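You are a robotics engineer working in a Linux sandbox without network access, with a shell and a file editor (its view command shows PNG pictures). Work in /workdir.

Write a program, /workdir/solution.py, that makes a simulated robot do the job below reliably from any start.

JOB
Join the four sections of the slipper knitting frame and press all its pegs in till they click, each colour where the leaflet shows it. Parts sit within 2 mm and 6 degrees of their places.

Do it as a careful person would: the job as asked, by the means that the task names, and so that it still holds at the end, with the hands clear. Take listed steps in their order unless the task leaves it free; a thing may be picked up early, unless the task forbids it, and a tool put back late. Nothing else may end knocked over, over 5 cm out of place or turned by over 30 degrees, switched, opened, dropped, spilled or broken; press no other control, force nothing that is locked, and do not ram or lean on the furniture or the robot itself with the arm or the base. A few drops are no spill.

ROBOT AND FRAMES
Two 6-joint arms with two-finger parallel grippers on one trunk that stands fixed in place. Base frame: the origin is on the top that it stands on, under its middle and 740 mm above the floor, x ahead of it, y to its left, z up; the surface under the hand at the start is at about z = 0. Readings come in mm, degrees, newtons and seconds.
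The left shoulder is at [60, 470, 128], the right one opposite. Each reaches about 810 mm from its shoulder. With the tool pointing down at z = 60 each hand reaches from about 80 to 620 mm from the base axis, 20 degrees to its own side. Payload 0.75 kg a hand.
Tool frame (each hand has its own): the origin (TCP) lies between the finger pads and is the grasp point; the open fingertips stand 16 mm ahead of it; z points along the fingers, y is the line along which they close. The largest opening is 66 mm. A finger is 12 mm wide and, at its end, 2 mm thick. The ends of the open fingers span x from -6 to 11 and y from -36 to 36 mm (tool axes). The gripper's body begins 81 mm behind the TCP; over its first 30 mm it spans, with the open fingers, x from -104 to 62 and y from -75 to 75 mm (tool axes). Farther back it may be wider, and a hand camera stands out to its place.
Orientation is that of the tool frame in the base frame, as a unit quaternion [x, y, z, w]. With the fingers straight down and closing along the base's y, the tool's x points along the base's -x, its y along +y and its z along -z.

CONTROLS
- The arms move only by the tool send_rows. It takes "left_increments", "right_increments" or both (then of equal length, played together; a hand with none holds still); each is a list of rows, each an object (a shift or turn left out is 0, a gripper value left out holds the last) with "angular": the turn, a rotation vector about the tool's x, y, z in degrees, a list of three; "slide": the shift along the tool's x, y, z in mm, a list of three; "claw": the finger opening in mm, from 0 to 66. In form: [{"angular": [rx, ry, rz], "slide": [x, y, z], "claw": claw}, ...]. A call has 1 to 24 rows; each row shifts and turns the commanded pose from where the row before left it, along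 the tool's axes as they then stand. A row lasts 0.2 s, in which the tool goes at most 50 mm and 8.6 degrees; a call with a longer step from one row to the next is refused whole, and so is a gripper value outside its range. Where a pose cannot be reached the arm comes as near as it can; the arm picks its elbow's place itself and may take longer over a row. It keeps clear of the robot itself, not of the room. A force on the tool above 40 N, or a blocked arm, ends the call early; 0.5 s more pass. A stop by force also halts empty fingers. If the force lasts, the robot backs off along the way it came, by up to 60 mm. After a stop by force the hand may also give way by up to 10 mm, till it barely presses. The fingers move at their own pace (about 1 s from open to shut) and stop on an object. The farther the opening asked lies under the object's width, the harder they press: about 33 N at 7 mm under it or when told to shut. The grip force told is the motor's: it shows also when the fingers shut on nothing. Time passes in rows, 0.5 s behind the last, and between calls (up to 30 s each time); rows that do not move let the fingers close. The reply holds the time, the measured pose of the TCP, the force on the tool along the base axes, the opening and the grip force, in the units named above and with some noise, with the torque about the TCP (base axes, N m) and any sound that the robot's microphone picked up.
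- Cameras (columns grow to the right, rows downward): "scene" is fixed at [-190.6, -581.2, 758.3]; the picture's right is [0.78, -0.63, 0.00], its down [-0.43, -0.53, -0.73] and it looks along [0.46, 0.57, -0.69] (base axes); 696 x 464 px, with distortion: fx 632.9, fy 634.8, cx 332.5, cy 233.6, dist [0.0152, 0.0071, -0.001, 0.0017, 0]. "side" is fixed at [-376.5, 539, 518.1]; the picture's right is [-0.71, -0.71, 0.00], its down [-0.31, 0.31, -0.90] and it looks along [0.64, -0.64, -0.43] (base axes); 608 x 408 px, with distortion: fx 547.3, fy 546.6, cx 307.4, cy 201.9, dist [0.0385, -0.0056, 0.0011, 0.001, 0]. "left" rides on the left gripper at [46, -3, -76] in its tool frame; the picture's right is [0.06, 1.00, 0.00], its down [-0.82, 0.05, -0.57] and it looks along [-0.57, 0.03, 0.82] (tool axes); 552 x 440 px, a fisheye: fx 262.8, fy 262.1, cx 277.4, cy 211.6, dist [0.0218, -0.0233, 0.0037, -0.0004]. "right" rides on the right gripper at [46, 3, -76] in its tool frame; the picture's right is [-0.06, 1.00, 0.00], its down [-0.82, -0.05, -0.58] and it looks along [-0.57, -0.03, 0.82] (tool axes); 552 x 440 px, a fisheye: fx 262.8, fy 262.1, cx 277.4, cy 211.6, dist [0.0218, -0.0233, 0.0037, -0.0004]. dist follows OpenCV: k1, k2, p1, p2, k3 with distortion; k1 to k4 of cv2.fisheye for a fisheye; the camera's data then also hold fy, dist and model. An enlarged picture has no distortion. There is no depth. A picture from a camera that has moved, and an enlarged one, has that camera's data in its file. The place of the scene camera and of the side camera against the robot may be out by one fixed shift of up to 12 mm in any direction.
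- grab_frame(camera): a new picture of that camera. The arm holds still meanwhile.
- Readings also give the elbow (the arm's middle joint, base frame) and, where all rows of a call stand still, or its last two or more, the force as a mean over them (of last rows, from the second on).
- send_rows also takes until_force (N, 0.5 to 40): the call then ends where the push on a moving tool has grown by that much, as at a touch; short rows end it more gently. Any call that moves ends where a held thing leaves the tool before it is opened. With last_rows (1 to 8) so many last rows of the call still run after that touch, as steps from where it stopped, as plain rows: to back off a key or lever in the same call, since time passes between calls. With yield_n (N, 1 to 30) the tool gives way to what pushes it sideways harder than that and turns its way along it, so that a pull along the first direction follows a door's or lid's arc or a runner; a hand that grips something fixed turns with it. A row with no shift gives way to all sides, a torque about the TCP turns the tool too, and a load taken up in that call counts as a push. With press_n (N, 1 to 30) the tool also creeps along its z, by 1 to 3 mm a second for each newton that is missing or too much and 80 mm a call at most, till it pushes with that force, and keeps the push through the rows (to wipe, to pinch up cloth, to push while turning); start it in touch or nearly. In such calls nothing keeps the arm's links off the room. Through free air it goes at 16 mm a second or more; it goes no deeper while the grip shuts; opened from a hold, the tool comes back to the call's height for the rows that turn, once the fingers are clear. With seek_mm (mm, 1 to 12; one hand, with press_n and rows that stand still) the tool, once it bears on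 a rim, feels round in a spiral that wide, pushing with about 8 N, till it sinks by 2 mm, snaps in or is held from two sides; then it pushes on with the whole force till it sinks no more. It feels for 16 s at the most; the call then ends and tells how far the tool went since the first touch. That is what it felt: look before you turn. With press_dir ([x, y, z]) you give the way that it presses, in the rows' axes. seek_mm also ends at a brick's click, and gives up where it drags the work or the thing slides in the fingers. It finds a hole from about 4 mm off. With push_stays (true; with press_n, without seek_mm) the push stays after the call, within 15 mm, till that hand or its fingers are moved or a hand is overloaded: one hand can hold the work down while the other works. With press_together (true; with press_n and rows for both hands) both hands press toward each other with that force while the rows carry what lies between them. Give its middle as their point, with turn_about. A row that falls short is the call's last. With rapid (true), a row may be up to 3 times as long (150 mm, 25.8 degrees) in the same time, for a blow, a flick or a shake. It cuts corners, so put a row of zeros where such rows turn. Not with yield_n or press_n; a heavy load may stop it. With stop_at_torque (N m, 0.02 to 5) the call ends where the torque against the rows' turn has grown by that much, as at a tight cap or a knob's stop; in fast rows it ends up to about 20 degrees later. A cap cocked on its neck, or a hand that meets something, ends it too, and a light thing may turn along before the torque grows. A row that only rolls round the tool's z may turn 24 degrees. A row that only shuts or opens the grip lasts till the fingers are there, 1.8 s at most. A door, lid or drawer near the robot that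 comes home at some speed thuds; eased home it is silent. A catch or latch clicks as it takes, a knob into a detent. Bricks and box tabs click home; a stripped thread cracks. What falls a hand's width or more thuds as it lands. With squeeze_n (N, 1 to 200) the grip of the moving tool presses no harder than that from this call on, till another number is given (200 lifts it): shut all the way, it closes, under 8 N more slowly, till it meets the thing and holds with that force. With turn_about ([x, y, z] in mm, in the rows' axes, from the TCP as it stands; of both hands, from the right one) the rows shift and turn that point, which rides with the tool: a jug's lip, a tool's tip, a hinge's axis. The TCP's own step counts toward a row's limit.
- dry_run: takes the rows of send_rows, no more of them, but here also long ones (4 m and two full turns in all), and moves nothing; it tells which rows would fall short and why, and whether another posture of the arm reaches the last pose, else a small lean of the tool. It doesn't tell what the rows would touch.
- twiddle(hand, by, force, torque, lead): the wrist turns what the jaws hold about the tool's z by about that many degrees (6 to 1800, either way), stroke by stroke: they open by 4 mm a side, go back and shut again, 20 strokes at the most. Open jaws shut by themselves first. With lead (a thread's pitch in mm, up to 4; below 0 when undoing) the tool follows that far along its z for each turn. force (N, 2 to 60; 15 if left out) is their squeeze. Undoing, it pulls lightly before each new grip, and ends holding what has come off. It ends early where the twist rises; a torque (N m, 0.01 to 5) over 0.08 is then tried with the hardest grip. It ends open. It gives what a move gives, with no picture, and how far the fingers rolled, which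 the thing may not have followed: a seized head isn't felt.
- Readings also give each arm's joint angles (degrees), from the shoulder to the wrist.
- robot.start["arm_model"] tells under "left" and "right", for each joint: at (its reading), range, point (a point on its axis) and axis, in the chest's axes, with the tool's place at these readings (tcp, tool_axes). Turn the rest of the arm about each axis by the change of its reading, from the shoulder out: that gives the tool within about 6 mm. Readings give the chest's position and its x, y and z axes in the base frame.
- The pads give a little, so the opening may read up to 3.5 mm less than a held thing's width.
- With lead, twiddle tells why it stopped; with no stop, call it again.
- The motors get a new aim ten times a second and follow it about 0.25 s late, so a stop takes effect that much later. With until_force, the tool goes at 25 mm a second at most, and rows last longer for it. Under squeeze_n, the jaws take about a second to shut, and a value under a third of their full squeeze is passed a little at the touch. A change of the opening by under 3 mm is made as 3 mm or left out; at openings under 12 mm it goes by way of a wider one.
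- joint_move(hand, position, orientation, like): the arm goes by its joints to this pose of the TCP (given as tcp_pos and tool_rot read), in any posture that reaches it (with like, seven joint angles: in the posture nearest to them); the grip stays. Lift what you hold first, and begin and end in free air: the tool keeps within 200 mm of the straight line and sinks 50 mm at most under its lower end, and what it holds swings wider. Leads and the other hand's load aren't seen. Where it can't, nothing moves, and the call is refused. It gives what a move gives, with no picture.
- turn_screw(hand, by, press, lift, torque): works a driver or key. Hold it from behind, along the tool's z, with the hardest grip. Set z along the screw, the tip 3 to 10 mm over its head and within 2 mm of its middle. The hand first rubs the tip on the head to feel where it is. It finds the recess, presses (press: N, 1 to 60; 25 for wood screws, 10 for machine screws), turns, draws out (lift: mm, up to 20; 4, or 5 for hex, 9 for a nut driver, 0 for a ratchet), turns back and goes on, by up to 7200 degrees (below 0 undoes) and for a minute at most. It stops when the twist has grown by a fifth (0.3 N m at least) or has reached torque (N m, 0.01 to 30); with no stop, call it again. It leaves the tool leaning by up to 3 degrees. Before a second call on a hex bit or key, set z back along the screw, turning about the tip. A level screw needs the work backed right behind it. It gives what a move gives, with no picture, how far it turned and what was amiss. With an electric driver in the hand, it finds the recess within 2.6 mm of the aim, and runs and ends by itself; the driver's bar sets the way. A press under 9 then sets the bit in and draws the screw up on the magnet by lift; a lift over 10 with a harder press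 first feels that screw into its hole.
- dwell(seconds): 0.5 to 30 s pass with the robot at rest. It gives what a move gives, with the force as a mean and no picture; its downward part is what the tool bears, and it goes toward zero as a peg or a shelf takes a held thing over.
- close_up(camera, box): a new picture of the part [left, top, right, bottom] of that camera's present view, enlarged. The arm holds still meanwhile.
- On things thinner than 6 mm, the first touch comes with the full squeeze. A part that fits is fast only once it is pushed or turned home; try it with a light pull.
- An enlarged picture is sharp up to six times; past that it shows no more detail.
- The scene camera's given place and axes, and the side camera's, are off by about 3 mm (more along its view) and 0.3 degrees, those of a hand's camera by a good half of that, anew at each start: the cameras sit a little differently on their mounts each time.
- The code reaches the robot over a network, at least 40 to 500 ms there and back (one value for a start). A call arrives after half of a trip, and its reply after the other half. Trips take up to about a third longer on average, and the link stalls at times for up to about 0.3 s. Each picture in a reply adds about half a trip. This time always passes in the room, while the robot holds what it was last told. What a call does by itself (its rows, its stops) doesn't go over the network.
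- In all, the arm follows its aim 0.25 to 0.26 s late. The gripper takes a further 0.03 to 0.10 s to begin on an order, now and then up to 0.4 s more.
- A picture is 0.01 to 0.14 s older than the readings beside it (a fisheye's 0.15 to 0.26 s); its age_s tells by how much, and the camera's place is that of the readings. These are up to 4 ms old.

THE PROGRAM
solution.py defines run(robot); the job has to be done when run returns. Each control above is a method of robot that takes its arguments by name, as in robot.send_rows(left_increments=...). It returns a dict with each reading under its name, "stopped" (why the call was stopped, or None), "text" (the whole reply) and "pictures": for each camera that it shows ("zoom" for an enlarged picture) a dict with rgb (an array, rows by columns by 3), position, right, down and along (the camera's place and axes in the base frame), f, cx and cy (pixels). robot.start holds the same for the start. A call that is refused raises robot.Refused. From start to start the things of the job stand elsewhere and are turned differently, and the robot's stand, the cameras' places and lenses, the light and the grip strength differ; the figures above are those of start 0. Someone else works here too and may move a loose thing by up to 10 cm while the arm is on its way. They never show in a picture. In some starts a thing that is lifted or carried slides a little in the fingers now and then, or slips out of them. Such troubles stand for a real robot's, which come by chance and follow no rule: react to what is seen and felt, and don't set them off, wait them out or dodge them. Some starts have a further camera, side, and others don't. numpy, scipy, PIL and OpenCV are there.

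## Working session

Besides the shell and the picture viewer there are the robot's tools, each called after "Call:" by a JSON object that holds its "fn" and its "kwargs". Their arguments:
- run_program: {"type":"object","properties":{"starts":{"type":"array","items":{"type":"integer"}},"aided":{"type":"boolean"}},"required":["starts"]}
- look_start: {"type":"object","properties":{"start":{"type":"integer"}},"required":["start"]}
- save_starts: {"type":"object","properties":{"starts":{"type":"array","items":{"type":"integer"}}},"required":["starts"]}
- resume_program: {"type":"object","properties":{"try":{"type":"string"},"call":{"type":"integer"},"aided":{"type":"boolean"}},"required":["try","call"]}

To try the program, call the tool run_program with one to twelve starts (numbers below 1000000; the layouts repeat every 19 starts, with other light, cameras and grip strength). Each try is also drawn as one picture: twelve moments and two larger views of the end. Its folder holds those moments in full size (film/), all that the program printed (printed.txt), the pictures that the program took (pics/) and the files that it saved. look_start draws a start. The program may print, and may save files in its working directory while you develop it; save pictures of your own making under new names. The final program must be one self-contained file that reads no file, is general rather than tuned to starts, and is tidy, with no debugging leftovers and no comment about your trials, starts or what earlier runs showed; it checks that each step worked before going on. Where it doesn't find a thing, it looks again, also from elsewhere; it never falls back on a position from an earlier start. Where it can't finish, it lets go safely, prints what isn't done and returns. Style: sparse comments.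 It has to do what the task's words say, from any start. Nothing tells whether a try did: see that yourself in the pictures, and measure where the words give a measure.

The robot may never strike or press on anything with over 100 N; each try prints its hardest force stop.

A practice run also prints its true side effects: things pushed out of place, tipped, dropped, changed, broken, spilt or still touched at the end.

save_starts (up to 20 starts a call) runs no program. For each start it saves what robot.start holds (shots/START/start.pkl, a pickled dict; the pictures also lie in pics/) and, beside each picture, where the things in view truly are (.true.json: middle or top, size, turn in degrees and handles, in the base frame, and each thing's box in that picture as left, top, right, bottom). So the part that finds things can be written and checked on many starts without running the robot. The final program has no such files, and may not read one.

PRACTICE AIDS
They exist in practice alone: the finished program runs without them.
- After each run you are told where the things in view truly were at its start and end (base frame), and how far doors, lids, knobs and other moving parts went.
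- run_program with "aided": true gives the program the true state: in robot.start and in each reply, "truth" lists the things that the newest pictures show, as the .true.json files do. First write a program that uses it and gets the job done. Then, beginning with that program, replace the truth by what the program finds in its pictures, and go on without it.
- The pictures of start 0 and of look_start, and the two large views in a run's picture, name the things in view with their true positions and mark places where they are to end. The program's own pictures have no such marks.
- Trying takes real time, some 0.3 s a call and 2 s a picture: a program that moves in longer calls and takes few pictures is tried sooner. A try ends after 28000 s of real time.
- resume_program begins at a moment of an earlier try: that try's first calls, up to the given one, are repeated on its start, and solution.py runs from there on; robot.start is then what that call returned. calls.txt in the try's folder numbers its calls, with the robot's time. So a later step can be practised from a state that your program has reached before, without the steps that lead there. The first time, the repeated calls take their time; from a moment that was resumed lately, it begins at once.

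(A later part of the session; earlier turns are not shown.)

```bash
cd /workdir && ls && ls -d tries/* 2>/dev/null | tail -5; wc -l src/*.py; cat dev/sub.py
```

```text
build.sh
ck
dev
pics
runs
shots
solution.py
src
start0
v
   249 src/a_geo.py
   235 src/b_shapes.py
   322 src/c_arm.py
    91 src/d_room.py
   288 src/e_see.py
   201 src/f_job.py
   224 src/g_hand.py
   583 src/h_build.py
  2193 total
def sub(f,a,b,n=1):
    f='/workdir/src/'+f if not f.startswith(('/','src','dev')) else f
    s=open(f).read(); assert s.count(a)>=1,(f,a); assert n!=1 or s.count(a)==1,(f,a,s.count(a)); open(f,'w').write(s.replace(a,b))
def between(f,a,b,new):
    f='/workdir/src/'+f.replace('src/','')
    s=open(f).read(); assert s.count(a)==1,(f,a,s.count(a)); i=s.index(a); j=s.index(b,i+1) if b else len(s); open(f,'w').write(s[:i]+new+s[j:])
```

```bash
cd /workdir && cat src/h_build.py
```

```text
# ---------------------------------------------------------------- the frame

# The leaflet's order: each section's seat against the lugged end, then (section, hole) and colour.
SEATS = [('lugged', np.eye(4)), ('straight', planar(-28.45, RING, 0, 0)),
         ('straight', planar(-28.45, -RING, 0, 0)), ('plain', planar(-56.9, 0, 0, 180))]
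END_COLOURS = ['orange', 'white', 'white', 'orange']
PEG_STEPS = [{(0, n): colour for n, colour in enumerate(END_COLOURS)},
             {(k, n): 'white' for k in (1, 2) for n in (0, 1)},
             {(3, n): colour for n, colour in enumerate(END_COLOURS)},
             {(0, 4): 'yellow'}]
PEGS = {hole: colour for step in PEG_STEPS for hole, colour in step.items()}
STANDS_PROUD, SEEMS_HOME = 8.0, 4.5
FRAME_MIDDLE, FRAME_HALF = np.array([-16.5, 0, THICK]), np.array([87.5, 47])


def footprint(site, margin):
    return apply(site, at_height(box(*FRAME_HALF + margin), 0) + FRAME_MIDDLE)[:, :2]


def in_footprint(site, points, margin):
    return (np.abs((apply(inv(site), points) - FRAME_MIDDLE)[:, :2]) < FRAME_HALF + margin).all(1).any()


def levelled(M):
    return planar(*M[:3, 3], heading(M[:, 0]))


def fitting_holds(part):
    """Holds from which the part can go into the frame. A lying peg is taken at 45 degrees, so that
    a quarter turn of the hand stands it up."""
    if not part.is_peg:
        return list(holds(part))
    along = 26.8 if part.shape.length > 40 else 22.5
    return [(peg_hold(along, 180, -45, lean), 12.2, abs(lean) / 4) for lean in (0, -10, 10)]


class Site(Handler):
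    """Chooses and clears a place for the frame, and brings parts to the arm that builds it."""

    def __init__(self, robot):
        super().__init__(robot)
        self.main = self.site = None

    def choose_site(self):
        racks = np.vstack([at_height(along_polygon(box(a, b), 10)[0] + (x, y), 0) for x, y, a, b, _ in RACKS])
        solids = [part.solid() for part in self.loose() if part.kind != 'lugged']
        centre_line = (self.arms[0].shoulder[1] + self.arms[1].shoulder[1]) / 2
        options = []
        for arm, x, y in product(self.arms, (-58, -42, -26, -10), range(-225, 226, 10)):
            site = planar(x, y, MAT_TOP, 90 * np.sign(arm.shoulder[1])) @ shift(x=-FRAME_MIDDLE[0])
            reach = np.linalg.norm(footprint(site, -10) - arm.shoulder[:2], axis=1)
            if not in_footprint(site, racks, 12):
                cost = 6 * sum(in_footprint(site, solid, 18) for solid in solids)
                cost += 0.5 * max(0, reach.max() - 440) + 0.5 * max(0, 215 - reach.min())
                cost += 0.15 * max(0, 200 - abs(y - centre_line)) + 0.1 * abs(x + 42)
                options.append((cost, arm, site))
        _, self.main, self.site = min(options, key=by_score)
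        log('site', self.main.side, self.site[:2, 3], heading(self.site[:, 0]))

    def free_spots(self, part, arm, near):
        """Poses on the mat where an arm could lay the part for the main arm, and their costs."""
        x, y, yaw = grid(np.arange(-96, 97, 12), np.arange(-300, 301, 12), np.arange(0, 360, 30))
        level = flat_pose(part.shape, (0, 0), 0)
        level = shift(z=-apply(level, part.shape.solid)[:, 2].min()) @ level
        spots = pose(turn(2, yaw * DEG), np.c_[x, y, 0 * x + MAT_TOP]) @ level
        spots = spots[np.hypot(x - arm.shoulder[0], y - arm.shoulder[1]) < 590]
        blocks = [footprint(self.site, 18)] + ([] if self.bumped is None else [box(45, 45) + self.bumped[:2]])
        relief = self.relief([part], [(corners, 60) for corners in blocks])
        points = apply_all(spots, part.shape.solid[::11])
        on_mat = (np.abs(points[..., :2]) < MAT_HALF - 5).all(-1)
        free = (on_mat & (relief.under(points, 10) <= MAT_TOP)).all(1)
        spots, points = spots[free], points[free]
        costs = 4 * (relief.under(points, 20) > MAT_TOP).any(1)
        costs = costs + 0.012 * np.linalg.norm(spots[:, :2, 3] - near[:2], axis=1)
        costs += np.min([reach_costs(self.main, relief, spots @ way[0])
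                         for way in sorted(fitting_holds(part), key=lambda way: way[2])[:2 - part.is_peg]], 0)
        for user, easy in [(arm, 530), (self.main, 560)]:
            reach = np.linalg.norm((points.mean(1) - user.shoulder)[:, :2], axis=1)
            costs += np.maximum(0, reach - easy) / 12
        best = np.argsort(costs)[:150]
        return spots[best], costs[best]

    def moving_grasp(self, parts):
        """The easiest grasp, by either arm, that takes one of these parts to a free spot."""
        first = [self.best_grasp(arm, part, holds(part)) for part in parts for arm in self.arms]
        best = None
        for grasp in sorted(filter(None, first), key=lambda grasp: grasp.cost)[:3]:
            arm, part = grasp.arm, grasp.part
            if best is None or grasp.cost + 4 < best.cost:
                spots, costs = self.free_spots(part, arm, part.middle)
                grasp = len(spots) and self.best_grasp(arm, part, holds(part), spots, lambda tools: costs)
                best = min(filter(None, [best, grasp]), key=lambda grasp: grasp.cost, default=None)
        return best

    def shift_one(self, grasp):
        if grasp is None:
            raise Setback('there is no way to take the part')
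        self.take(grasp)
        self.put(grasp.goal)
        grasp.part.failures = 0

    def clear_site(self, margin, but=None):
        for _ in range(12):
            parts = [p for p in self.loose() if p.kind != but and in_footprint(self.site, p.solid(), margin)]
            if not parts:
                return
            self.shift_one(self.moving_grasp(parts))

    def fetch(self, kind, *goals):
        """Ends with a part of this kind in the main hand, held so that it can be fitted."""
        for attempt in range(4):
            self.search_until(lambda: self.loose(kind))
            parts = self.loose(kind)
            if not parts:
                raise Setback(f'no {kind} part is to be seen')
            direct = [self.best_grasp(self.main, part, fitting_holds(part), *goals) for part in parts]
            direct = min(filter(None, direct), default=None, key=lambda grasp: grasp.cost
                         + np.linalg.norm(grasp.origin - apply(self.site, FRAME_MIDDLE)) / 100)
            moving = None if direct and direct.cost < 10 + 5 * attempt else self.moving_grasp(parts)
            if direct and (moving is None or direct.cost < moving.cost + 2):
                self.take(direct)
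                return direct.goal
            self.shift_one(moving)
        raise Setback(f'no {kind} part could be brought within reach')

    def free_hands(self):
        """Lifts the hands, and lays down what they hold or looks for it if it has fallen."""
        part, fell_at = self.load, None
        if part:
            part.grasp.arm.set_claw(0)
            if part.grasp.arm.reading('opening') < 3:
                self.load, fell_at = None, part.grasp.arm.pose()[:3, 3]
        for arm in self.arms:
            if arm.pose()[2, 3] < 90:
                arm.follow([shift(z=z) @ arm.pose() for z in (0, 3, 6, 10, 15, 24, 35)])
        if self.load:
            arm = part.grasp.arm
            spots, costs = self.free_spots(part, arm, part.grasp.origin)
            if not len(spots):
                raise Setback(f'there is no room to lay the {part.kind} part down')
            costs = costs.clip(0, 50) + reach_costs(arm, self.relief(), spots @ part.grasp.local)
            self.put(spots[costs.argmin()], look=False)
        elif part:
            self.seek(part.kind, fell_at)
        if self.bumped is not None:
            self.look(self.bumped)
            self.bumped = None


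class Builder(Site):
    def __init__(self, robot):
        super().__init__(robot)
        self.sections, self.pegs, self.checked = [], {}, False

    # ------------------------------------------------------------ seeing the frame

    def home(self, hole):
        """The pose of a peg that is fully in this hole."""
        section = self.sections[hole[0]]
        return section.pose @ shift(*section.shape.holes[hole[1]], THICK - STEM)

    def is_home(self, hole):
        return hole in self.pegs and self.pegs[hole].clicked

    def with_pegs(self, sections, only_home=False):
        return sections + [peg for hole, peg in self.pegs.items()
                           if self.sections[hole[0]] in sections and peg.clicked >= only_home]

    def move_frame(self, sections, by):
        for part in self.with_pegs(sections):
            part.pose = by @ part.pose
        self.site = planar(*self.sections[0].pose[:2, 3], MAT_TOP, heading(self.sections[0].pose[:, 0]))

    def see_frame(self, picture, each=(), guesses=()):
        """Fits the frame as a whole, then some sections on their own; says whether it was found."""
        picture = picture.behind([self.load] if self.load else [])
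        M, frame = self.sections[0].pose, self.with_pegs(self.sections)
        whole = Joined(self.with_pegs(self.sections, True), frame, M)

        def fit(guess, play):
            found, share, _ = picture.fit(whole, levelled(guess), (5, 5, 2, 0.005, 0.005, 0.05),
                                          narrowing(picture, M[:3, 3], play))
            return share - 0.15 * (end_kind(picture, found) == 'plain'), share, found

        best = max([fit(M, 1.5)] + [fit(guess, 3.5) for guess in [M, *guesses]], key=by_score)
        pivot = apply((each or self.sections)[-1].pose, (each or self.sections)[-1].shape.middle)
        for x, y in [(0, 0)] + arc(12, 0, 300, 6):
            if best[0] < (0.65 if x else 0.8):
                best = max(best, fit(picture.snap(whole, shift(x, y) @ M, pivot, 7, 6), 2), key=by_score)
        _, share, found = best
        log('  frame', round(share, 2), offset(M, found) / [1, 1, 1, DEG, DEG, DEG])
        if share < 0.5:
            return False
        self.move_frame(self.sections, found @ inv(M))
        for section in each:
            shape, section.share = Joined(self.with_pegs([section], True), frame, section.pose), -1
            for aside in (0, 1, -1):
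                if section.share < 0.8:
                    found, share, _ = picture.fit(shape, section.pose @ shift(y=aside),
                                                  (0.5, 0.5, 0.05, 0.001, 0.001, 0.015),
                                                  narrowing(picture, section.middle, 1.5))
                    if share > section.share + 0.05:
                        M, section.share = found, share
            log('    ', section.kind, round(section.share, 2), offset(section.pose, M) / [1, 1, 1, DEG, DEG, DEG])
            if section.share > 0.6:
                self.move_frame([section], M @ inv(section.pose))
        for section in self.sections:
            mark(picture, section.kind, section.pose, share)
        return True

    def overlook(self, like=None):
        """A picture of the whole frame from above; finds the frame again if it has been moved."""
        for distance, half in [(185, 90), (330, 170), (185, 90)]:
            middle = apply(self.sections[0].pose, FRAME_MIDDLE)
            self.go_and_see(self.main, middle, distance, like)
            picture = self.main.picture(square(middle, half))
            candidates = section_candidates(picture, middle, half, BARE) if half > 100 else ()
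            guesses = [poses[0] @ planar(0, 0, 0, flip) @ inv(section.pose) @ self.sections[0].pose
                       for kind, poses in candidates for section in self.sections if section.kind == kind
                       for flip in ((0, 180) if kind == 'straight' else (0,))]
            if self.see_frame(picture, self.sections, guesses) and half < 100:
                return picture
        raise Lost('the frame is not to be seen')

    def see_peg(self, picture, hole):
        """How far the peg in this hole stands above its seat, or None if it is not seen there."""
        peg, home, eye = self.pegs[hole], self.home(hole), picture.camera[:3, 3]
        distance = np.linalg.norm(peg.middle - eye)
        picture = picture.behind([other for other in self.pegs.values()
                                  if np.linalg.norm(other.middle - eye) < distance - 3])
        leans = [(0, 0)] + arc(4 * DEG, 0, 300, 6) + arc(9 * DEG, 0, 315, 8)
        guesses = [home, shift(z=4) @ home] + [home @ pose(rotation([a, b, 0]), STANDS_PROUD * UP)
                                               for a, b in leans]
        M, share, _ = max((picture.fit(Stretch(peg.shape), guess, (0.4, 0.4, 3, 0.03, 0.03, 0.01),
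                                       narrowing(picture, home[:3, 3], 1.5)) for guess in guesses),
                          key=lambda fit: fit[1])
        mark(picture, peg.kind, M, share)
        log('  peg', hole, round(share, 2), offset(home, M) / [1, 1, 1, DEG, DEG, DEG])
        if share < 0.55 or colour_share(picture, peg.kind, M) < 0.4:
            return None
        peg.pose = M
        return M[2, 3] - home[2, 3]

    # ------------------------------------------------------------ putting a held part in

    def measure(self, target, near):
        """Looks at the held part and the frame in one picture."""
        arm, part = self.main, self.load
        solid = apply(arm.pose() @ part.held, part.shape.solid)
        picture = arm.picture(np.vstack([around(solid, 5), square(target, 42)]))
        self.check_load(arm, picture)
        if not self.see_frame(picture, near):
            raise Setback('the frame is not where it had been')

    def hover(self, goal, key, gap):
        """Holds the part so that the shoulder would lower its key point on to the goal's."""
        arm, part = self.main, self.load
        velocity = arm.rates(apply(part.held, key))[0][:, 1]
        M = shift(*velocity * gap / velocity[2]) @ goal @ inv(part.held)
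        if arm.margin(M) < -1 or self.relief().room(apply(M, GRIPPER_BODY), 2) < gap + 2:
            raise Setback(f'the {part.kind} part is held too far askew')
        arm.move(M, step=10)
        arm.settle(M, 2.0, 2)

    def line_up(self, goal, key, within):
        arm, part = self.main, self.load
        point, target = apply(part.held, key), apply(goal, key)
        for k in range(10):
            miss = target - arm.landing(point, target[2])
            error = offset(arm.pose() @ part.held, goal)[3:] / DEG
            gap = apply(arm.pose(), point)[2] - target[2]
            log('  miss', miss[:2], error, round(gap, 1))
            if np.linalg.norm(miss) > 4 or np.hypot(*error[:2]) > 2.5 or not 1.2 < gap < 8:
                self.hover(goal, key, 4)
            elif np.linalg.norm(miss) + 0.5 * abs(error[2]) * (not part.is_peg) > within + 0.03 * k:
                arm.trim(point, miss, None if part.is_peg else error[2] * DEG)
            else:
                break

    def ease_in(self, goal, key, near):
        """Pushes lightly on a part that seems to be starting in; says whether it is in."""
        arm, part = self.main, self.load
        pushes, enough = ((8, 5), 4) if part.is_peg else ((3, 3, 3), 2.2)
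< truncated 60 characters > == 'plain'), 0])
        for newtons in (0, *pushes):
            if newtons:
                arm.lean_on(apply(part.held, key), newtons)
            self.measure(apply(goal(), key), near)
            errors = apply(goal(), tips) - apply(part.pose, tips)
            aside, depth = np.linalg.norm(errors[:, :2], axis=1).max(), errors[:, 2].min()
            log('  entered?', newtons, -errors.mean(0), round(depth, 1), offset(goal(), part.pose)[3:] / DEG, arm.reading('contact_force'))
            if depth > enough or (depth < 0.6 and (aside > 1.2 or np.ptp(errors[:, 2]) > 2)):
                break
        return depth > 1.6 and (part.is_peg or aside < 3)

    def enter(self, seat, key, height, depth, near, within):
        """Starts the held part into the frame, whose top it touches at this height above its seat."""
        arm, part = self.main, self.load

        def goal():
            return shift(z=height) @ seat()

        M = shift(z=12) @ goal() @ inv(part.held)
        body = np.vstack([finger_points(part.grasp.width), apply(part.held, part.shape.solid)])
        lift = max(0, 14 - self.relief().room(apply(M, body), 12))
        self.travel(arm, shift(z=lift) @ M)
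        self.measure(apply(goal(), key), near)
        for attempt in range(6):
            self.hover(goal(), key, 4.5)
            self.measure(apply(goal(), key), near)
            dither = shift(*arc(0.5 * (attempt > 1), 0, 270, 4)[attempt % 4])
            self.line_up(dither @ goal(), key, within)
            point = apply(part.held, key)
            arm.sink(point, apply(arm.pose(), point)[2] - apply(goal(), key)[2] + depth)
            if self.ease_in(goal, key, near):
                return
            arm.follow([shift(z=z) @ arm.pose() for z in (0, 4, 7)], rest=0)
        raise Setback(f'the {part.kind} part would not go in')

    # ------------------------------------------------------------ sections

    def seat(self, k):
        """Where section k goes, given how those before it really lie."""
        lugged = levelled(self.sections[0].pose)
        if k == 3:
            a, b = (apply(straight.pose, [-HALF_STRAIGHT - 0.45, 0, 0]) for straight in self.sections[1:3])
            return planar(*((a + b) / 2)[:2], lugged[2, 3], heading(a - b) + 90)
        swing = offset(lugged @ SEATS[1][1], self.sections[1].pose)[5] if k == 2 else 0
        pivot = shift(x=HALF_STRAIGHT - 3.5)
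        return lugged @ SEATS[k][1] @ pivot @ planar(0, 0, 0, np.clip(swing / DEG, -1, 1)) @ inv(pivot)

    def well_placed(self, lugged):
        """Whether the frame that starts with this end will lie flat on the mat."""
        points = apply(lugged.pose, at_height(along_polygon(box(*FRAME_HALF - 6), 5)[0], 0) + FRAME_MIDDLE)
        return (BARE.under(points) == MAT_TOP).all() and lugged.middle[2] < MAT_TOP + THICK / 2 + 4

    def lay_first(self):
        self.choose_site()
        self.clear_site(18, but='lugged')
        self.fetch('lugged', self.site[None])
        part = self.load
        self.put(self.site)
        part.fitted = True
        self.sections.append(part)
        self.move_frame([], np.eye(4))

    def fetch_straight(self, seat):
        """Takes a straight either way round, but so that the camera will be over the lugged end."""
        goal = self.fetch('straight', seat @ pose(turn(2, np.array([0, np.pi])), np.zeros(3)),
                          lambda tools: np.where(tools[:, :3, 0] @ seat[:3, 0] > 0, 0, np.inf))
        part, flip = self.load, inv(seat) @ goal
        part.held, part.grasp.local = part.held @ flip, flip @ part.grasp.local

    def join(self, k):
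        kind, arm = SEATS[k][0], self.main
        self.clear_site(10)
        if kind == 'straight':
            self.fetch_straight(self.seat(k))
        else:
            self.fetch(kind, self.seat(k)[None])
        part, key = self.load, np.array([HALF_STRAIGHT - 3.5 if kind == 'straight' else -3.5, 0, 0])
        self.enter(lambda: self.seat(k), key, THICK, 4.5, self.sections[1:] if k == 3 else (), 0.45)
        arm.move(self.seat(k) @ inv(part.held), step=3)
        for newtons in (7, 7, 7):
            arm.lean_on(apply(part.held, key), newtons)
            self.measure(apply(self.seat(k), key), ())
            proud = (apply(part.pose, key) - apply(self.seat(k), key))[2]
            log('  seated', offset(self.seat(k), part.pose) / [1, 1, 1, DEG, DEG, DEG], arm.reading('contact_force'))
            if proud < 2:
                break
        else:
            raise Setback(f'the {kind} section has stuck in its joint')
        arm.follow([arm.pose()])
        seen = part.pose
        self.let_go(26 * UP)
        part.pose, part.fitted = levelled(shift(z=self.seat(k)[2, 3] - seen[2, 3]) @ seen), True
        self.sections.append(part)

    def loosen(self, k):
        """Counts the sections from k on as loose again, unless they have pegs in them."""
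        if all(hole[0] < k for hole in self.pegs):
            for part in self.sections[k:]:
                part.fitted = False
            del self.sections[k:]
            self.look(apply(self.site, FRAME_MIDDLE))

    def splayed(self):
        """Which straight to seat afresh, if their free ends are spaced wrongly for the plain end."""
        if len(self.sections) != 3:
            return None
        a, b = (apply(inv(self.sections[0].pose @ SEATS[k][1]) @ self.sections[k].pose, [-25, 0, 0])[1]
                for k in (1, 2))
        jammed = any(part.failures > 1 for part in self.loose('plain'))
        return (1 if abs(a) > abs(b) else 2) if abs(a - b) > (1.2 if jammed else 2.4) else None

    def in_seat(self, picture, k):
        section = self.sections[k]
        error = offset(self.sections[0].pose @ SEATS[k][1], section.pose)
        colour = colour_share(picture.behind(self.pegs.values()), section.kind, section.pose)
        log('  seat', k, round(section.share, 2), round(colour, 2), error / [1, 1, 1, DEG, DEG, DEG])
        return (min(section.share, colour) > 0.5 and k != self.splayed()
                and np.linalg.norm(error[:3]) < 4 and abs(error[5]) < 5 * DEG
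                and (len(self.sections) > 1 or self.well_placed(section)))

    def check_joints(self):
        """Looks over the sections, from up to three sides, and at what lies near them."""
        doubtful, yaw = range(len(self.sections)), heading(self.site[:, 0])
        for like in (None, (yaw + 90, 25), (yaw - 90, 25)):
            with suppress(Lost):
                picture = self.overlook(like)
                doubtful = [k for k in doubtful if not self.in_seat(picture, k)]
                if not doubtful:
                    self.note(picture, apply(self.site, FRAME_MIDDLE))
                    return
        self.loosen(doubtful[0])
        raise Setback(f'the {SEATS[doubtful[0]][0]} section is not in its seat')

    def add_section(self, k):
        while len(self.sections) <= k:
            if self.sections:
                self.join(len(self.sections))
            else:
                self.lay_first()
            self.check_joints()

    # ------------------------------------------------------------ pegs

    def stand_peg(self, hole):
        arm = self.main
        self.clear_site(4)
        self.fetch(PEGS[hole])
        part, relief, clicks = self.load, self.relief(), arm.clicks
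        spins = pose(turn(2, np.arange(0, 360, 10) * DEG), np.zeros(3))
        poses = shift(z=5) @ levelled(self.home(hole)) @ spins @ inv(part.held)
        inward = unit((apply(self.site, FRAME_MIDDLE) - self.home(hole)[:3, 3])[:2])
        costs = reach_costs(arm, relief, poses) - 2.5 * unit(poses[:, :2, 2]) @ inward
        costs += [sum(crowding(relief, M, opening) for opening in (9, 17, 25)) for M in poses]
        costs += 0.01 * np.abs(arm.joints_for(poses) - arm.joints()).max(1) / DEG
        log('  spin', costs.argmin() * 10, costs.min().round(1))
        if costs.min() == np.inf:
            raise Setback('the hole cannot be reached with this hold')
        spin = spins[costs.argmin()]
        try:
            self.enter(lambda: levelled(self.home(hole)) @ spin, np.zeros(3), STEM, 5.5,
                       [self.sections[hole[0]]], 0.6)
        except Setback:
            # Drawing a peg out of its hole would lift the section, so it is left there.
            x, y, z = offset(self.home(hole), arm.pose() @ part.held)[:3]
            if np.hypot(x, y) > 4 or z > STEM + (8 if arm.reading('opening') < 3 else -1.6):
                raise
            log('  left in the hole', x, y, z)
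        arm.follow([arm.pose()])
        self.let_go(14 * UP - 22 * arm.pose()[:3, 2], 11)
        part.pose = shift(z=STANDS_PROUD) @ self.home(hole)
        part.fitted, part.clicked = True, arm.clicks > clicks
        self.pegs[hole] = part

    def press_pose(self, point):
        R = pointing(*grid(np.arange(-180, 180, 15), [0]))
        poses = pose(R, point - R @ FINGERTIP)
        costs = reach_costs(self.main, self.relief(), poses)
        costs += 0.02 * np.abs(self.main.joints_for(poses) - self.main.joints()).max(1) / DEG
        inward = unit((apply(self.site, FRAME_MIDDLE) - point)[:2])
        return poses[(costs - 1.5 * poses[:, :2, 0] @ inward).argmin()]

    def inspect_peg(self, hole):
        """Looks at a peg from straight above it, and gives its height over its seat."""
        arm, peg = self.main, self.pegs[hole]
        for like in (None, (heading(self.site[:, 0]), 25), (heading(self.site[:, 1]), -20)):
            if like is None:
                head = apply(peg.pose, peg.shape.length * UP)
                self.travel(arm, shift(z=25) @ self.press_pose(head), claw=44)
                picture = arm.picture(np.vstack([around(peg.solid(), 8), square(self.home(hole)[:3, 3], 42)]))
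                if not self.see_frame(picture, [self.sections[hole[0]]]):
                    raise Setback('the frame is not where it had been')
            proud = self.see_peg(self.overlook(like) if like else picture, hole)
            if proud is not None:
                return proud
        self.parts.remove(self.pegs.pop(hole))
        self.seek(peg.kind, peg.middle)
        raise Setback('the peg does not stand in its hole')

    def press(self, head, axis):
        """Pushes down on a peg's head with the shut fingertips, ever harder, till a click is heard."""
        arm, clicks = self.main, self.main.clicks
        M = self.press_pose(head)
        if np.linalg.norm(offset(arm.pose(), shift(z=25) @ M) * [1, 1, 1, 40, 40, 40]) > 20:
            self.travel(arm, shift(z=25) @ M)
        arm.move(shift(z=4) @ M, claw=0)
        arm.settle(shift(z=4) @ M, 1.3, 3)
        with suppress(Stopped):
            arm.sink(FINGERTIP, arm.pose()[2, 3] - M[2, 3] + 1)
            for newtons in (10, 7, 6, 6, 5, 4, 4, 4):
                if arm.clicks == clicks:
                    arm.lean_on(FINGERTIP, newtons, 0.6 * (axis - apply(arm.pose(), FINGERTIP))[:2])
                    log('  push', apply(arm.pose(), FINGERTIP) - np.r_[axis[:2], head[2]], arm.reading('contact_force'), arm.reply.get('heard'))
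        arm.follow([shift(z=dz) @ arm.pose() for dz in (0, 8, 16, 28)], rest=1)
        return arm.clicks > clicks

    def fit_peg(self, hole):
        if len(self.sections) < 4:
            self.add_section(3)
        if hole not in self.pegs:
            self.stand_peg(hole)
        peg = self.pegs[hole]
        proud = self.inspect_peg(hole)
        if proud > SEEMS_HOME or not peg.clicked:
            head = apply(peg.pose, peg.shape.length * UP)
            upright = apply(self.home(hole), (peg.shape.length + min(proud, STANDS_PROUD)) * UP)
            peg.clicked |= self.press(upright + (head - upright) * [0.5, 0.5, 0], upright)
            if not peg.clicked and (proud > SEEMS_HOME or self.inspect_peg(hole) > SEEMS_HOME):
                raise Setback('the peg did not click')
        peg.pose, peg.clicked = self.home(hole), True

    def check_pegs(self):
        """Looks the pegs over from two sides, and sees to those that are not plainly home."""
        doubtful = list(self.pegs)
        for turned, tilt in [(90, 30), (-90, 30), (90, -20), (-90, -20)]:
            if doubtful:
                picture = self.overlook((heading(self.site[:, 0]) + turned, tilt))
                heights = {hole: self.see_peg(picture, hole) for hole in doubtful}
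                doubtful = [hole for hole, proud in heights.items() if proud is None or proud > SEEMS_HOME]
        for hole in doubtful + [hole for hole in PEGS if not self.is_home(hole)]:
            self.fit_peg(hole)

    # ------------------------------------------------------------ the whole job

    def attempt(self, step, *args):
        """Tries a step several times; says whether it was done."""
        for attempt in range(10):
            try:
                if attempt or self.load:
                    self.free_hands()
                    if self.sections:
                        self.check_joints()
                log('STEP', step.__name__, args)
                step(*args)
                checkpoint(self)
                return True
            except (Setback, self.robot.Refused, np.linalg.LinAlgError) as trouble:
                print('Setback:', trouble)
                setback(trouble)
        return False

    def take_stock(self):
        if not (self.attempt(self.find_mat) and all(self.attempt(self.survey, arm) for arm in self.arms)):
            return False
        log({kind: self.missing(kind) for kind in KIT})
        return self.attempt(self.search_until, lambda: not any(map(self.missing, KIT)))

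    def build(self):
        if not all(self.attempt(self.add_section, k) for k in range(len(SEATS))):
            return
        for step in PEG_STEPS:
            # The far holes come first, so that the hand need not reach over pegs.
            for hole in sorted(step, key=lambda hole: -self.home(hole)[0, 3]):
                if not self.is_home(hole):
                    self.attempt(self.fit_peg, hole)
        self.checked = self.attempt(self.check_pegs)

    def stand_clear(self):
        if self.load or min(arm.pose()[2, 3] for arm in self.arms) < 90:
            self.free_hands()
        for arm in self.arms:
            self.park(arm)

    def undone(self):
        names = ['lugged end', 'first straight', 'second straight', 'plain end']
        undone = [f'the {name} is not joined' for name in names[len(self.sections):]]
        undone += [f'the {colour} peg is not home in hole {n + 1} of the {names[k]}'
                   for (k, n), colour in PEGS.items() if not self.is_home((k, n))]
        return undone or ([] if self.checked else ['the finished frame could not be checked'])


def run(robot):
    job = Builder(robot)
    if job.take_stock():
        job.build()
    job.attempt(job.stand_clear)
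    undone = '; '.join(job.undone())
    print(f'Not done: {undone}.' if undone else 'The frame is joined and all its pegs are home.')
```

```bash
cd /workdir && cat src/g_hand.py src/d_room.py; ls runs | tail -10; cat runs/023_start64/printed.txt
```

```text
# ---------------------------------------------------------------- picking up and putting down

HOVER = 45.0
FINGERTIP = np.array([3.5, 0, TIP])


class Grasp:
    """The tool's pose in a part's frame, the part's width there, and how far to open for it."""

    def __init__(self, arm, part, local, width, goal):
        self.arm, self.part, self.local, self.width, self.goal = arm, part, local, width, goal
        self.opening, self.aside, self.cost, self.origin = width, 0, 0.0, part.middle

    def tool(self):
        return self.part.pose @ self.local @ shift(y=self.aside)

    def choose_opening(self, relief):
        """Opens less, or keeps to one side, where the fingers have little room; gives the cost."""
        best = np.inf
        for spare, aside, cost in [(14, 0, 0), (9, 0, 1.5), (9, -2, 4), (9, 2, 4), (5, 0, 5),
                                   (6, -2.5, 9), (6, 2.5, 9)]:
            if cost < best:
                cost += crowding(relief, self.part.pose @ self.local @ shift(y=aside), self.width + spare)
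                if cost < best:
                    best, self.opening, self.aside = cost, self.width + spare, aside
        return best


def tips_below(R, contact):
    """How far the fingertips reach below a point of the tool."""
    return -((finger_outline(9, [1], [0]) * [1, 0, 1] - contact) @ R.T)[:, 2].min()


def peg_hold(along, yaw, tilt, lean=0.0):
    """The tool at a lying peg's axis, with its tips just off the surface."""
    R = pointing(yaw, tilt, lean)
    contact, depth = np.array([3.8 - tilt / 10, 0, 11]), 5.0 - abs(tilt) / 40
    level = pose(R, [along, 0, 0] - R @ contact + (tips_below(R, contact) - depth) * UP)
    return pose(turn(1, -np.pi / 2), [0, 0, 0]) @ level


def holds(part):
    """The ways to hold a part from above, as (tool pose in its frame, width, cost)."""
    tilts = [(0, 0), (-15, 2), (15, 2), (-30, 5), (30, 5)]
    if part.is_peg:
        n = part.shape.length
        places = [(26.5, 12.2, 0), (22, 12.2, 1), (31, 12.2, 1)] if n > 40 else [(20.5, 12.2, 0)]
        places += [(13, 12.2, 7), (n - 4, 12.2, 7), (5, 7.2, 9)]
        for yaw, (tilt, tilt_cost) in product((0, 180), tilts):
            for (along, width, cost), (lean, lean_cost) in product(places, [(0, 0), (-14, 3), (14, 3)]):
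                yield peg_hold(along, yaw, tilt, lean), width, cost + tilt_cost + lean_cost
            for aside in (0, -2.5, 2.5):
                yield shift(y=aside) @ peg_hold(n / 2, yaw + 90, tilt), n, 14 + tilt_cost + abs(aside)
        return
    if part.kind == 'straight':
        places = [(x, 0, 0, 22.3, abs(x) / 8) for x in (0, -9, 9)]
    else:
        angles = (0, -25, 25, -45, 45) if part.kind == 'plain' else (-33, 33, -48, 48)
        places = [(RING * np.cos(a * DEG), RING * np.sin(a * DEG), a + 90, 23.5, abs(a) / 15) for a in angles]
        places += [(56, 0, 0, 18, 4)] if part.kind == 'lugged' else []
    for x, y, direction, width, cost in places:
        for yaw in (0, 180):
            for tilt, tilt_cost in tilts:
                R, contact = pointing(direction + yaw, tilt), np.array([3.8, 0, 9.0])
                height = tips_below(R, contact) + 3.5
                yield pose(R, [x, y, height] - R @ contact), width, cost + 2 * tilt_cost


def crowding(relief, M, opening):
    """A cost for fingers that come down on or close to something."""
    points = apply(M, finger_points(opening))
    floor = BARE.under(points).clip(0, MAT_TOP)
    height = np.maximum(points[:, 2], floor)
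    return 8 * max(0, (floor - points[:, 2]).max() - 1.5) + sum(
        cost * np.clip((relief.under(points, margin) - height).max() / 3, 0, 1)
        for margin, cost in [(0, 25), (1, 8), (3, 4)])


def reach_costs(arm, relief, poses):
    """Costs for tool poses near the joints' limits or near something; infinite beyond them."""
    margin = np.min([arm.margin(M) for M in (poses, poses @ shift(z=-HOVER), shift(z=35) @ poses)], 0)
    room = np.zeros(len(poses))
    room[margin > 1] = relief.room(apply_all(poses[margin > 1], GRIPPER_BODY), 5)
    return np.where(room > 2, 0.3 * np.maximum(0, 12 - margin) + 0.4 * np.maximum(0, 14 - room), np.inf)


class Handler(Workbench):
    def best_grasp(self, arm, part, ways, goals=None, goal_costs=lambda tools: 0):
        """The cheapest of these ways to take the part such that it can be put at one of the goals."""
        relief, best = self.relief(without=[part]), None
        ways = list(ways)
        costs = np.array([way[2] for way in ways], float)
        costs += np.random.default_rng(part.failures).uniform(0, 4 * part.failures, len(ways))
        costs += reach_costs(arm, relief, part.pose @ np.array([way[0] for way in ways]))
        for k in np.argsort(costs):
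            (local, width, _), cost, goal = ways[k], costs[k], None
            if cost >= (best.cost if best else np.inf):
                break
            if goals is not None:
                extra = goal_costs(goals @ local) + reach_costs(arm, relief, goals @ local)
                cost, goal = cost + extra.min(), goals[extra.argmin()]
            if cost < (best.cost if best else np.inf):
                grasp = Grasp(arm, part, local, width, goal)
                grasp.cost = cost + grasp.choose_opening(relief)
                best = grasp if best is None or grasp.cost < best.cost else best
        return best

    def refit(self, arm, part):
        """Looks closely at a loose part from where the hand is; finds it anew if it has gone."""
        others = [other for other in self.parts if other is not part]
        picture = arm.picture(around(part.solid(), 12 if part.is_peg else 24)).behind(others)
        found = [follow_part(picture, part.kind, part.pose)]
        if colour_of(part.kind) == 'teal' and end_kind(picture, found[0].pose) not in (None, part.kind):
            found[0].share = 0
        if found[0].share < 0.75 or found[0].gap() < -4:
            picture = arm.picture(around(part.solid(), 35))
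            for known in ([p for p in others if p.fitted], others):
                found += [new for new in detect(picture, part.middle, 60, known)
                          if new.kind == part.kind and not any(clash(new, other) for other in others)]
                if found[1:]:
                    break
        log('  refit', part.kind, [(round(f.share, 2), round(f.gap(), 1), f.middle - part.middle) for f in found])
        found = [new for new in found if new.share > 0.55 and new.gap() > -4]
        if not found:
            self.parts.remove(part)
            self.seek(part.kind, part.middle)
            for new in self.loose(part.kind):
                new.failures += part.failures * clash(new, part)
            raise Setback(f'the {part.kind} part was not where it had been')
        best = max(found, key=lambda new: new.share - np.linalg.norm(new.middle - part.middle) / 300)
        part.pose = best.pose

    def check_load(self, arm, picture=None):
        """Measures how the part sits in the fingers."""
        part = self.load
        if arm.reading('opening') < 3:
            raise Setback(f'the {part.kind} part is not in the fingers')
        picture = picture or arm.picture(around(apply(arm.pose() @ part.held, part.shape.solid), 6))
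        guess, pads = picture.tool @ part.held, picture.tool @ shift(3.8, 0, 10)
        slid = [pads @ pose(turn(1, a * DEG), [x, 0, z]) @ inv(pads) @ guess
                for a, x, z in product((0, -12, 12, -25, 25, -38, 38), (0, -5, 5), (0, 5))]

        def worth(fit):
            return fit.share - min(0.08, 0.5 * np.linalg.norm(fit.pose[:3, 2] - guess[:3, 2]))

        found = max((fit_held(picture, part.kind, guess, play) for play in (0.8, 3)), key=worth)
        for guesses in ([shift(x, y) @ guess for x, y in arc(3, 0, 300, 6)], slid):
            if found.share < min(0.78, part.share - 0.05):
                found = max([found] + [fit_held(picture, part.kind, M, 3) for M in guesses], key=worth)
        mark(picture, part.kind, found.pose, found.share)
        log('  in hand', part.kind, round(found.share, 2), offset(inv(part.held), inv(found.pose) @ picture.tool) / [1, 1, 1, DEG, DEG, DEG])
        if found.share < (0.47 if part.is_peg else 0.55):
            raise Setback(f'the {part.kind} part sits badly in the fingers')
        part.pose, part.held, part.share = found.pose, inv(picture.tool) @ found.pose, found.share

    def lower(self, arm, M, step):
        arm.move(M, step)
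        if arm.pose()[2, 3] > M[2, 3] + 4.5 and arm.reading('contact_force')[2] > 9:
            self.bumped = M[:3, 3]
            raise Setback('something is in the way')

    def take(self, grasp):
        arm, part = grasp.arm, grasp.part
        log('take', part.kind, part.middle, arm.side, 'cost', round(grasp.cost, 1), grasp.opening, grasp.aside)
        part.failures += 1
        self.park(self.other(arm))
        planned = grasp.tool()
        self.travel(arm, planned @ shift(z=-HOVER), claw=min(66, grasp.width + 22))
        self.refit(arm, part)
        if np.linalg.norm(offset(planned, grasp.tool()) * [1, 1, 1, 40, 40, 40]) > 12:
            raise Setback(f'the {part.kind} part has shifted')
        grasp.choose_opening(self.relief(without=[part]))
        M = grasp.tool()
        above = shift(z=13 if part.is_peg else 18) @ M
        arm.move(above, claw=grasp.opening)
        arm.settle(above, 1.3, 3)
        self.lower(arm, M, 5)
        arm.settle(M, 1.3, 2)
        if arm.pose()[2, 3] > M[2, 3] + 1.3:
            arm.sink(FINGERTIP, min(3, arm.pose()[2, 3] - M[2, 3]))
        log('  at grasp', arm.pose()[:3, 3] - M[:3, 3], arm.reading('contact_force'))
        if arm.pose()[2, 3] > M[2, 3] + 4:
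            raise Setback('the fingers came down on something')
        arm.set_claw(0)
        part.grasp, part.held, part.share = grasp, inv(arm.pose()) @ part.pose, 1.0
        part.held[1, 3] = inv(grasp.local)[1, 3]
        self.parts.remove(part)
        self.load = part
        arm.move(shift(z=30) @ arm.pose(), step=10, rest=1)
        log('  opening', arm.reading('opening'), arm.reading('gripper_force'))
        self.check_load(arm)

    def let_go(self, back, spare=7):
        """Opens the fingers a little and draws them out along this shift."""
        part, arm, self.load = self.load, self.load.grasp.arm, None
        part.pose = arm.pose() @ part.held
        self.parts.append(part)
        arm.set_claw(part.grasp.width + spare)
        arm.move(shift(*back) @ arm.pose(), step=8, rest=0)

    def laying_pose(self, goal):
        """The tool pose that lays the held part at the goal, or as nearly so as the hand can."""
        part, arm = self.load, self.load.grasp.arm
        M = goal @ inv(part.held)
        if arm.margin(M) < 0 or self.relief().room(apply(M, GRIPPER_BODY), 3) < 0:
            M = goal @ part.grasp.local
        lowest = apply(M, np.vstack([apply(part.held, part.shape.solid), finger_points(9)]))[:, 2].min()
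        return shift(z=MAT_TOP - lowest) @ M

    def put(self, goal, look=True):
        part, arm = self.load, self.load.grasp.arm
        self.travel(arm, shift(z=30) @ self.laying_pose(goal))
        if look:
            self.check_load(arm)
        M = self.laying_pose(goal)
        self.lower(arm, shift(z=7) @ M, 12)
        self.lower(arm, shift(z=-0.5) @ M, 3)
        log('  down', arm.pose()[:3, 3] - M[:3, 3], arm.reading('contact_force'))
        self.let_go(22 * UP)
        part.pose = shift(*(apply(goal, part.shape.middle) - part.middle) * UP) @ part.pose
        arm.move(M @ shift(z=-HOVER), claw=min(66, part.grasp.width + 22))
        self.refit(arm, part)


# ---------------------------------------------------------------- what is in the way

def block(x, y, z, step):
    """Points on the faces of a box given by its three ranges."""
    ranges = np.array([x, y, z], float)
    points = np.array(grid(*[np.linspace(a, b, int((b - a) / step) + 2) for a, b in ranges])).T
    return points[np.isclose(points[..., None], ranges).any((1, 2))]


GRIPPER_BODY = np.vstack([block((-32, 32), (-77, 77), (-98, -66), 9),
                          block((30, 63), (-13, 13), (-92, -68), 9),
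                          block((-105, -30), (-25, 25), (-127, -80), 9),
                          block((-42, 42), (-42, 42), (-230, -100), 25)])


def finger_points(opening):
    return finger_outline(opening, (-1, 1), [0, 2, 4, 7, 10, 14, 18, 24, 30, 38, 46, 55, 65, 75],
                          np.linspace(0, 1, 7), (0, 0.5, 1))


class Part:
    def __init__(self, kind, M, share=1.0):
        self.kind, self.pose, self.share = kind, M, share
        self.fitted, self.clicked, self.failures = False, False, 0
        self.grasp = self.held = None

    @property
    def shape(self):
        return SHAPES[self.kind]

    @property
    def is_peg(self):
        return isinstance(self.shape, Peg)

    @property
    def middle(self):
        return apply(self.pose, self.shape.middle)

    def solid(self):
        return apply(self.pose, self.shape.solid)

    def pieces(self):
        return [apply(self.pose, piece) for piece in self.shape.pieces]

    def gap(self):
        """How far it seems to float above the table, mat or racks."""
        solid = self.solid()
        return (solid[:, 2] - BARE.under(solid, -3)).min()


class Relief:
    """A height map of the table with the racks and some parts, plus posts and the leaflet."""
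    LOW, CELLS = np.array([-420, -620]), (800, 1240)

    def __init__(self, parts=(), posts=(), leaflet=1e4, blocks=()):
        self.posts, self.leaflet, self.widened = posts, leaflet, {}
        blocks = [*blocks, (box(*MAT_HALF), MAT_TOP)]
        blocks += [(box(a, b) + (x, y), MAT_TOP + RACK_HEIGHT) for x, y, a, b, _ in RACKS]
        for part in parts:
            if part.is_peg:
                blocks += [(cv2.convexHull(np.float32(piece[:, :2]))[:, 0], piece[:, 2].max())
                           for piece in part.pieces()]
            else:
                blocks.append((apply(part.pose, at_height(part.shape.corners, THICK / 2))[:, :2],
                               part.solid()[:, 2].max()))
        self.height = np.zeros(self.CELLS[::-1], np.float32)
        for corners, z in sorted(blocks, key=lambda block: block[1]):
            cv2.fillPoly(self.height, [np.int32(np.round(16 * (corners - self.LOW)))], float(z), shift=4)

    def under(self, points, margin=0):
        """The greatest height within the margin of each point; the least if the margin is below 0."""
        if margin not in self.widened:
            disc = cv2.getStructuringElement(cv2.MORPH_ELLIPSE, (2 * abs(margin) + 1,) * 2)
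            self.widened[margin] = (cv2.erode if margin < 0 else cv2.dilate)(self.height, disc)
        cell = np.clip(np.round(points[..., :2] - self.LOW).astype(int), 0, np.array(self.CELLS) - 1)
        return self.widened[margin][cell[..., 1], cell[..., 0]]

    def room(self, points, margin):
        """The least free space under or beside these points."""
        z = points[..., 2]
        free = np.minimum(z - self.under(points, margin),
                          np.maximum(self.leaflet + 0.47 * z - points[..., 0], z - 270))
        for (x, y), radius, top in self.posts:
            beside = np.hypot(points[..., 0] - x, points[..., 1] - y) - radius
            free = np.minimum(free, np.maximum(beside, z - top))
        return free.min(-1)

    def hand_room(self, M, opening):
        return min(self.room(apply(M, GRIPPER_BODY), 6), self.room(apply(M, finger_points(opening)), 3))
022_start55
022_start56
023_start57
023_start58
023_start59
023_start61
023_start62
023_start63
023_start64
023_start66
Setback: there is no way to take the part
Setback: there is no way to take the part
Setback: there is no way to take the part
Setback: there is no way to take the part
Setback: there is no way to take the part
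Setback: there is no way to take the part
Setback: there is no way to take the part
Setback: there is no way to take the part
Setback: there is no way to take the part
Setback: there is no way to take the part
Not done: the lugged end is not joined; the first straight is not joined; the second straight is not joined; the plain end is not joined; the orange peg is not home in hole 1 of the lugged end; the white peg is not home in hole 2 of the lugged end; the white peg is not home in hole 3 of the lugged end; the orange peg is not home in hole 4 of the lugged end; the white peg is not home in hole 1 of the first straight; the white peg is not home in hole 2 of the first straight; the white peg is not home in hole 1 of the second straight; the white peg is not home in hole 2 of the second straight; the orange peg is not home in hole 1 of the plain end; the white peg is not home in hole 2 of the plain end; the white peg is not home in hole 3 of the plain end; the orange peg is not home in hole 4 of the plain end; the yellow peg is not home in hole 5 of the lugged end.
```

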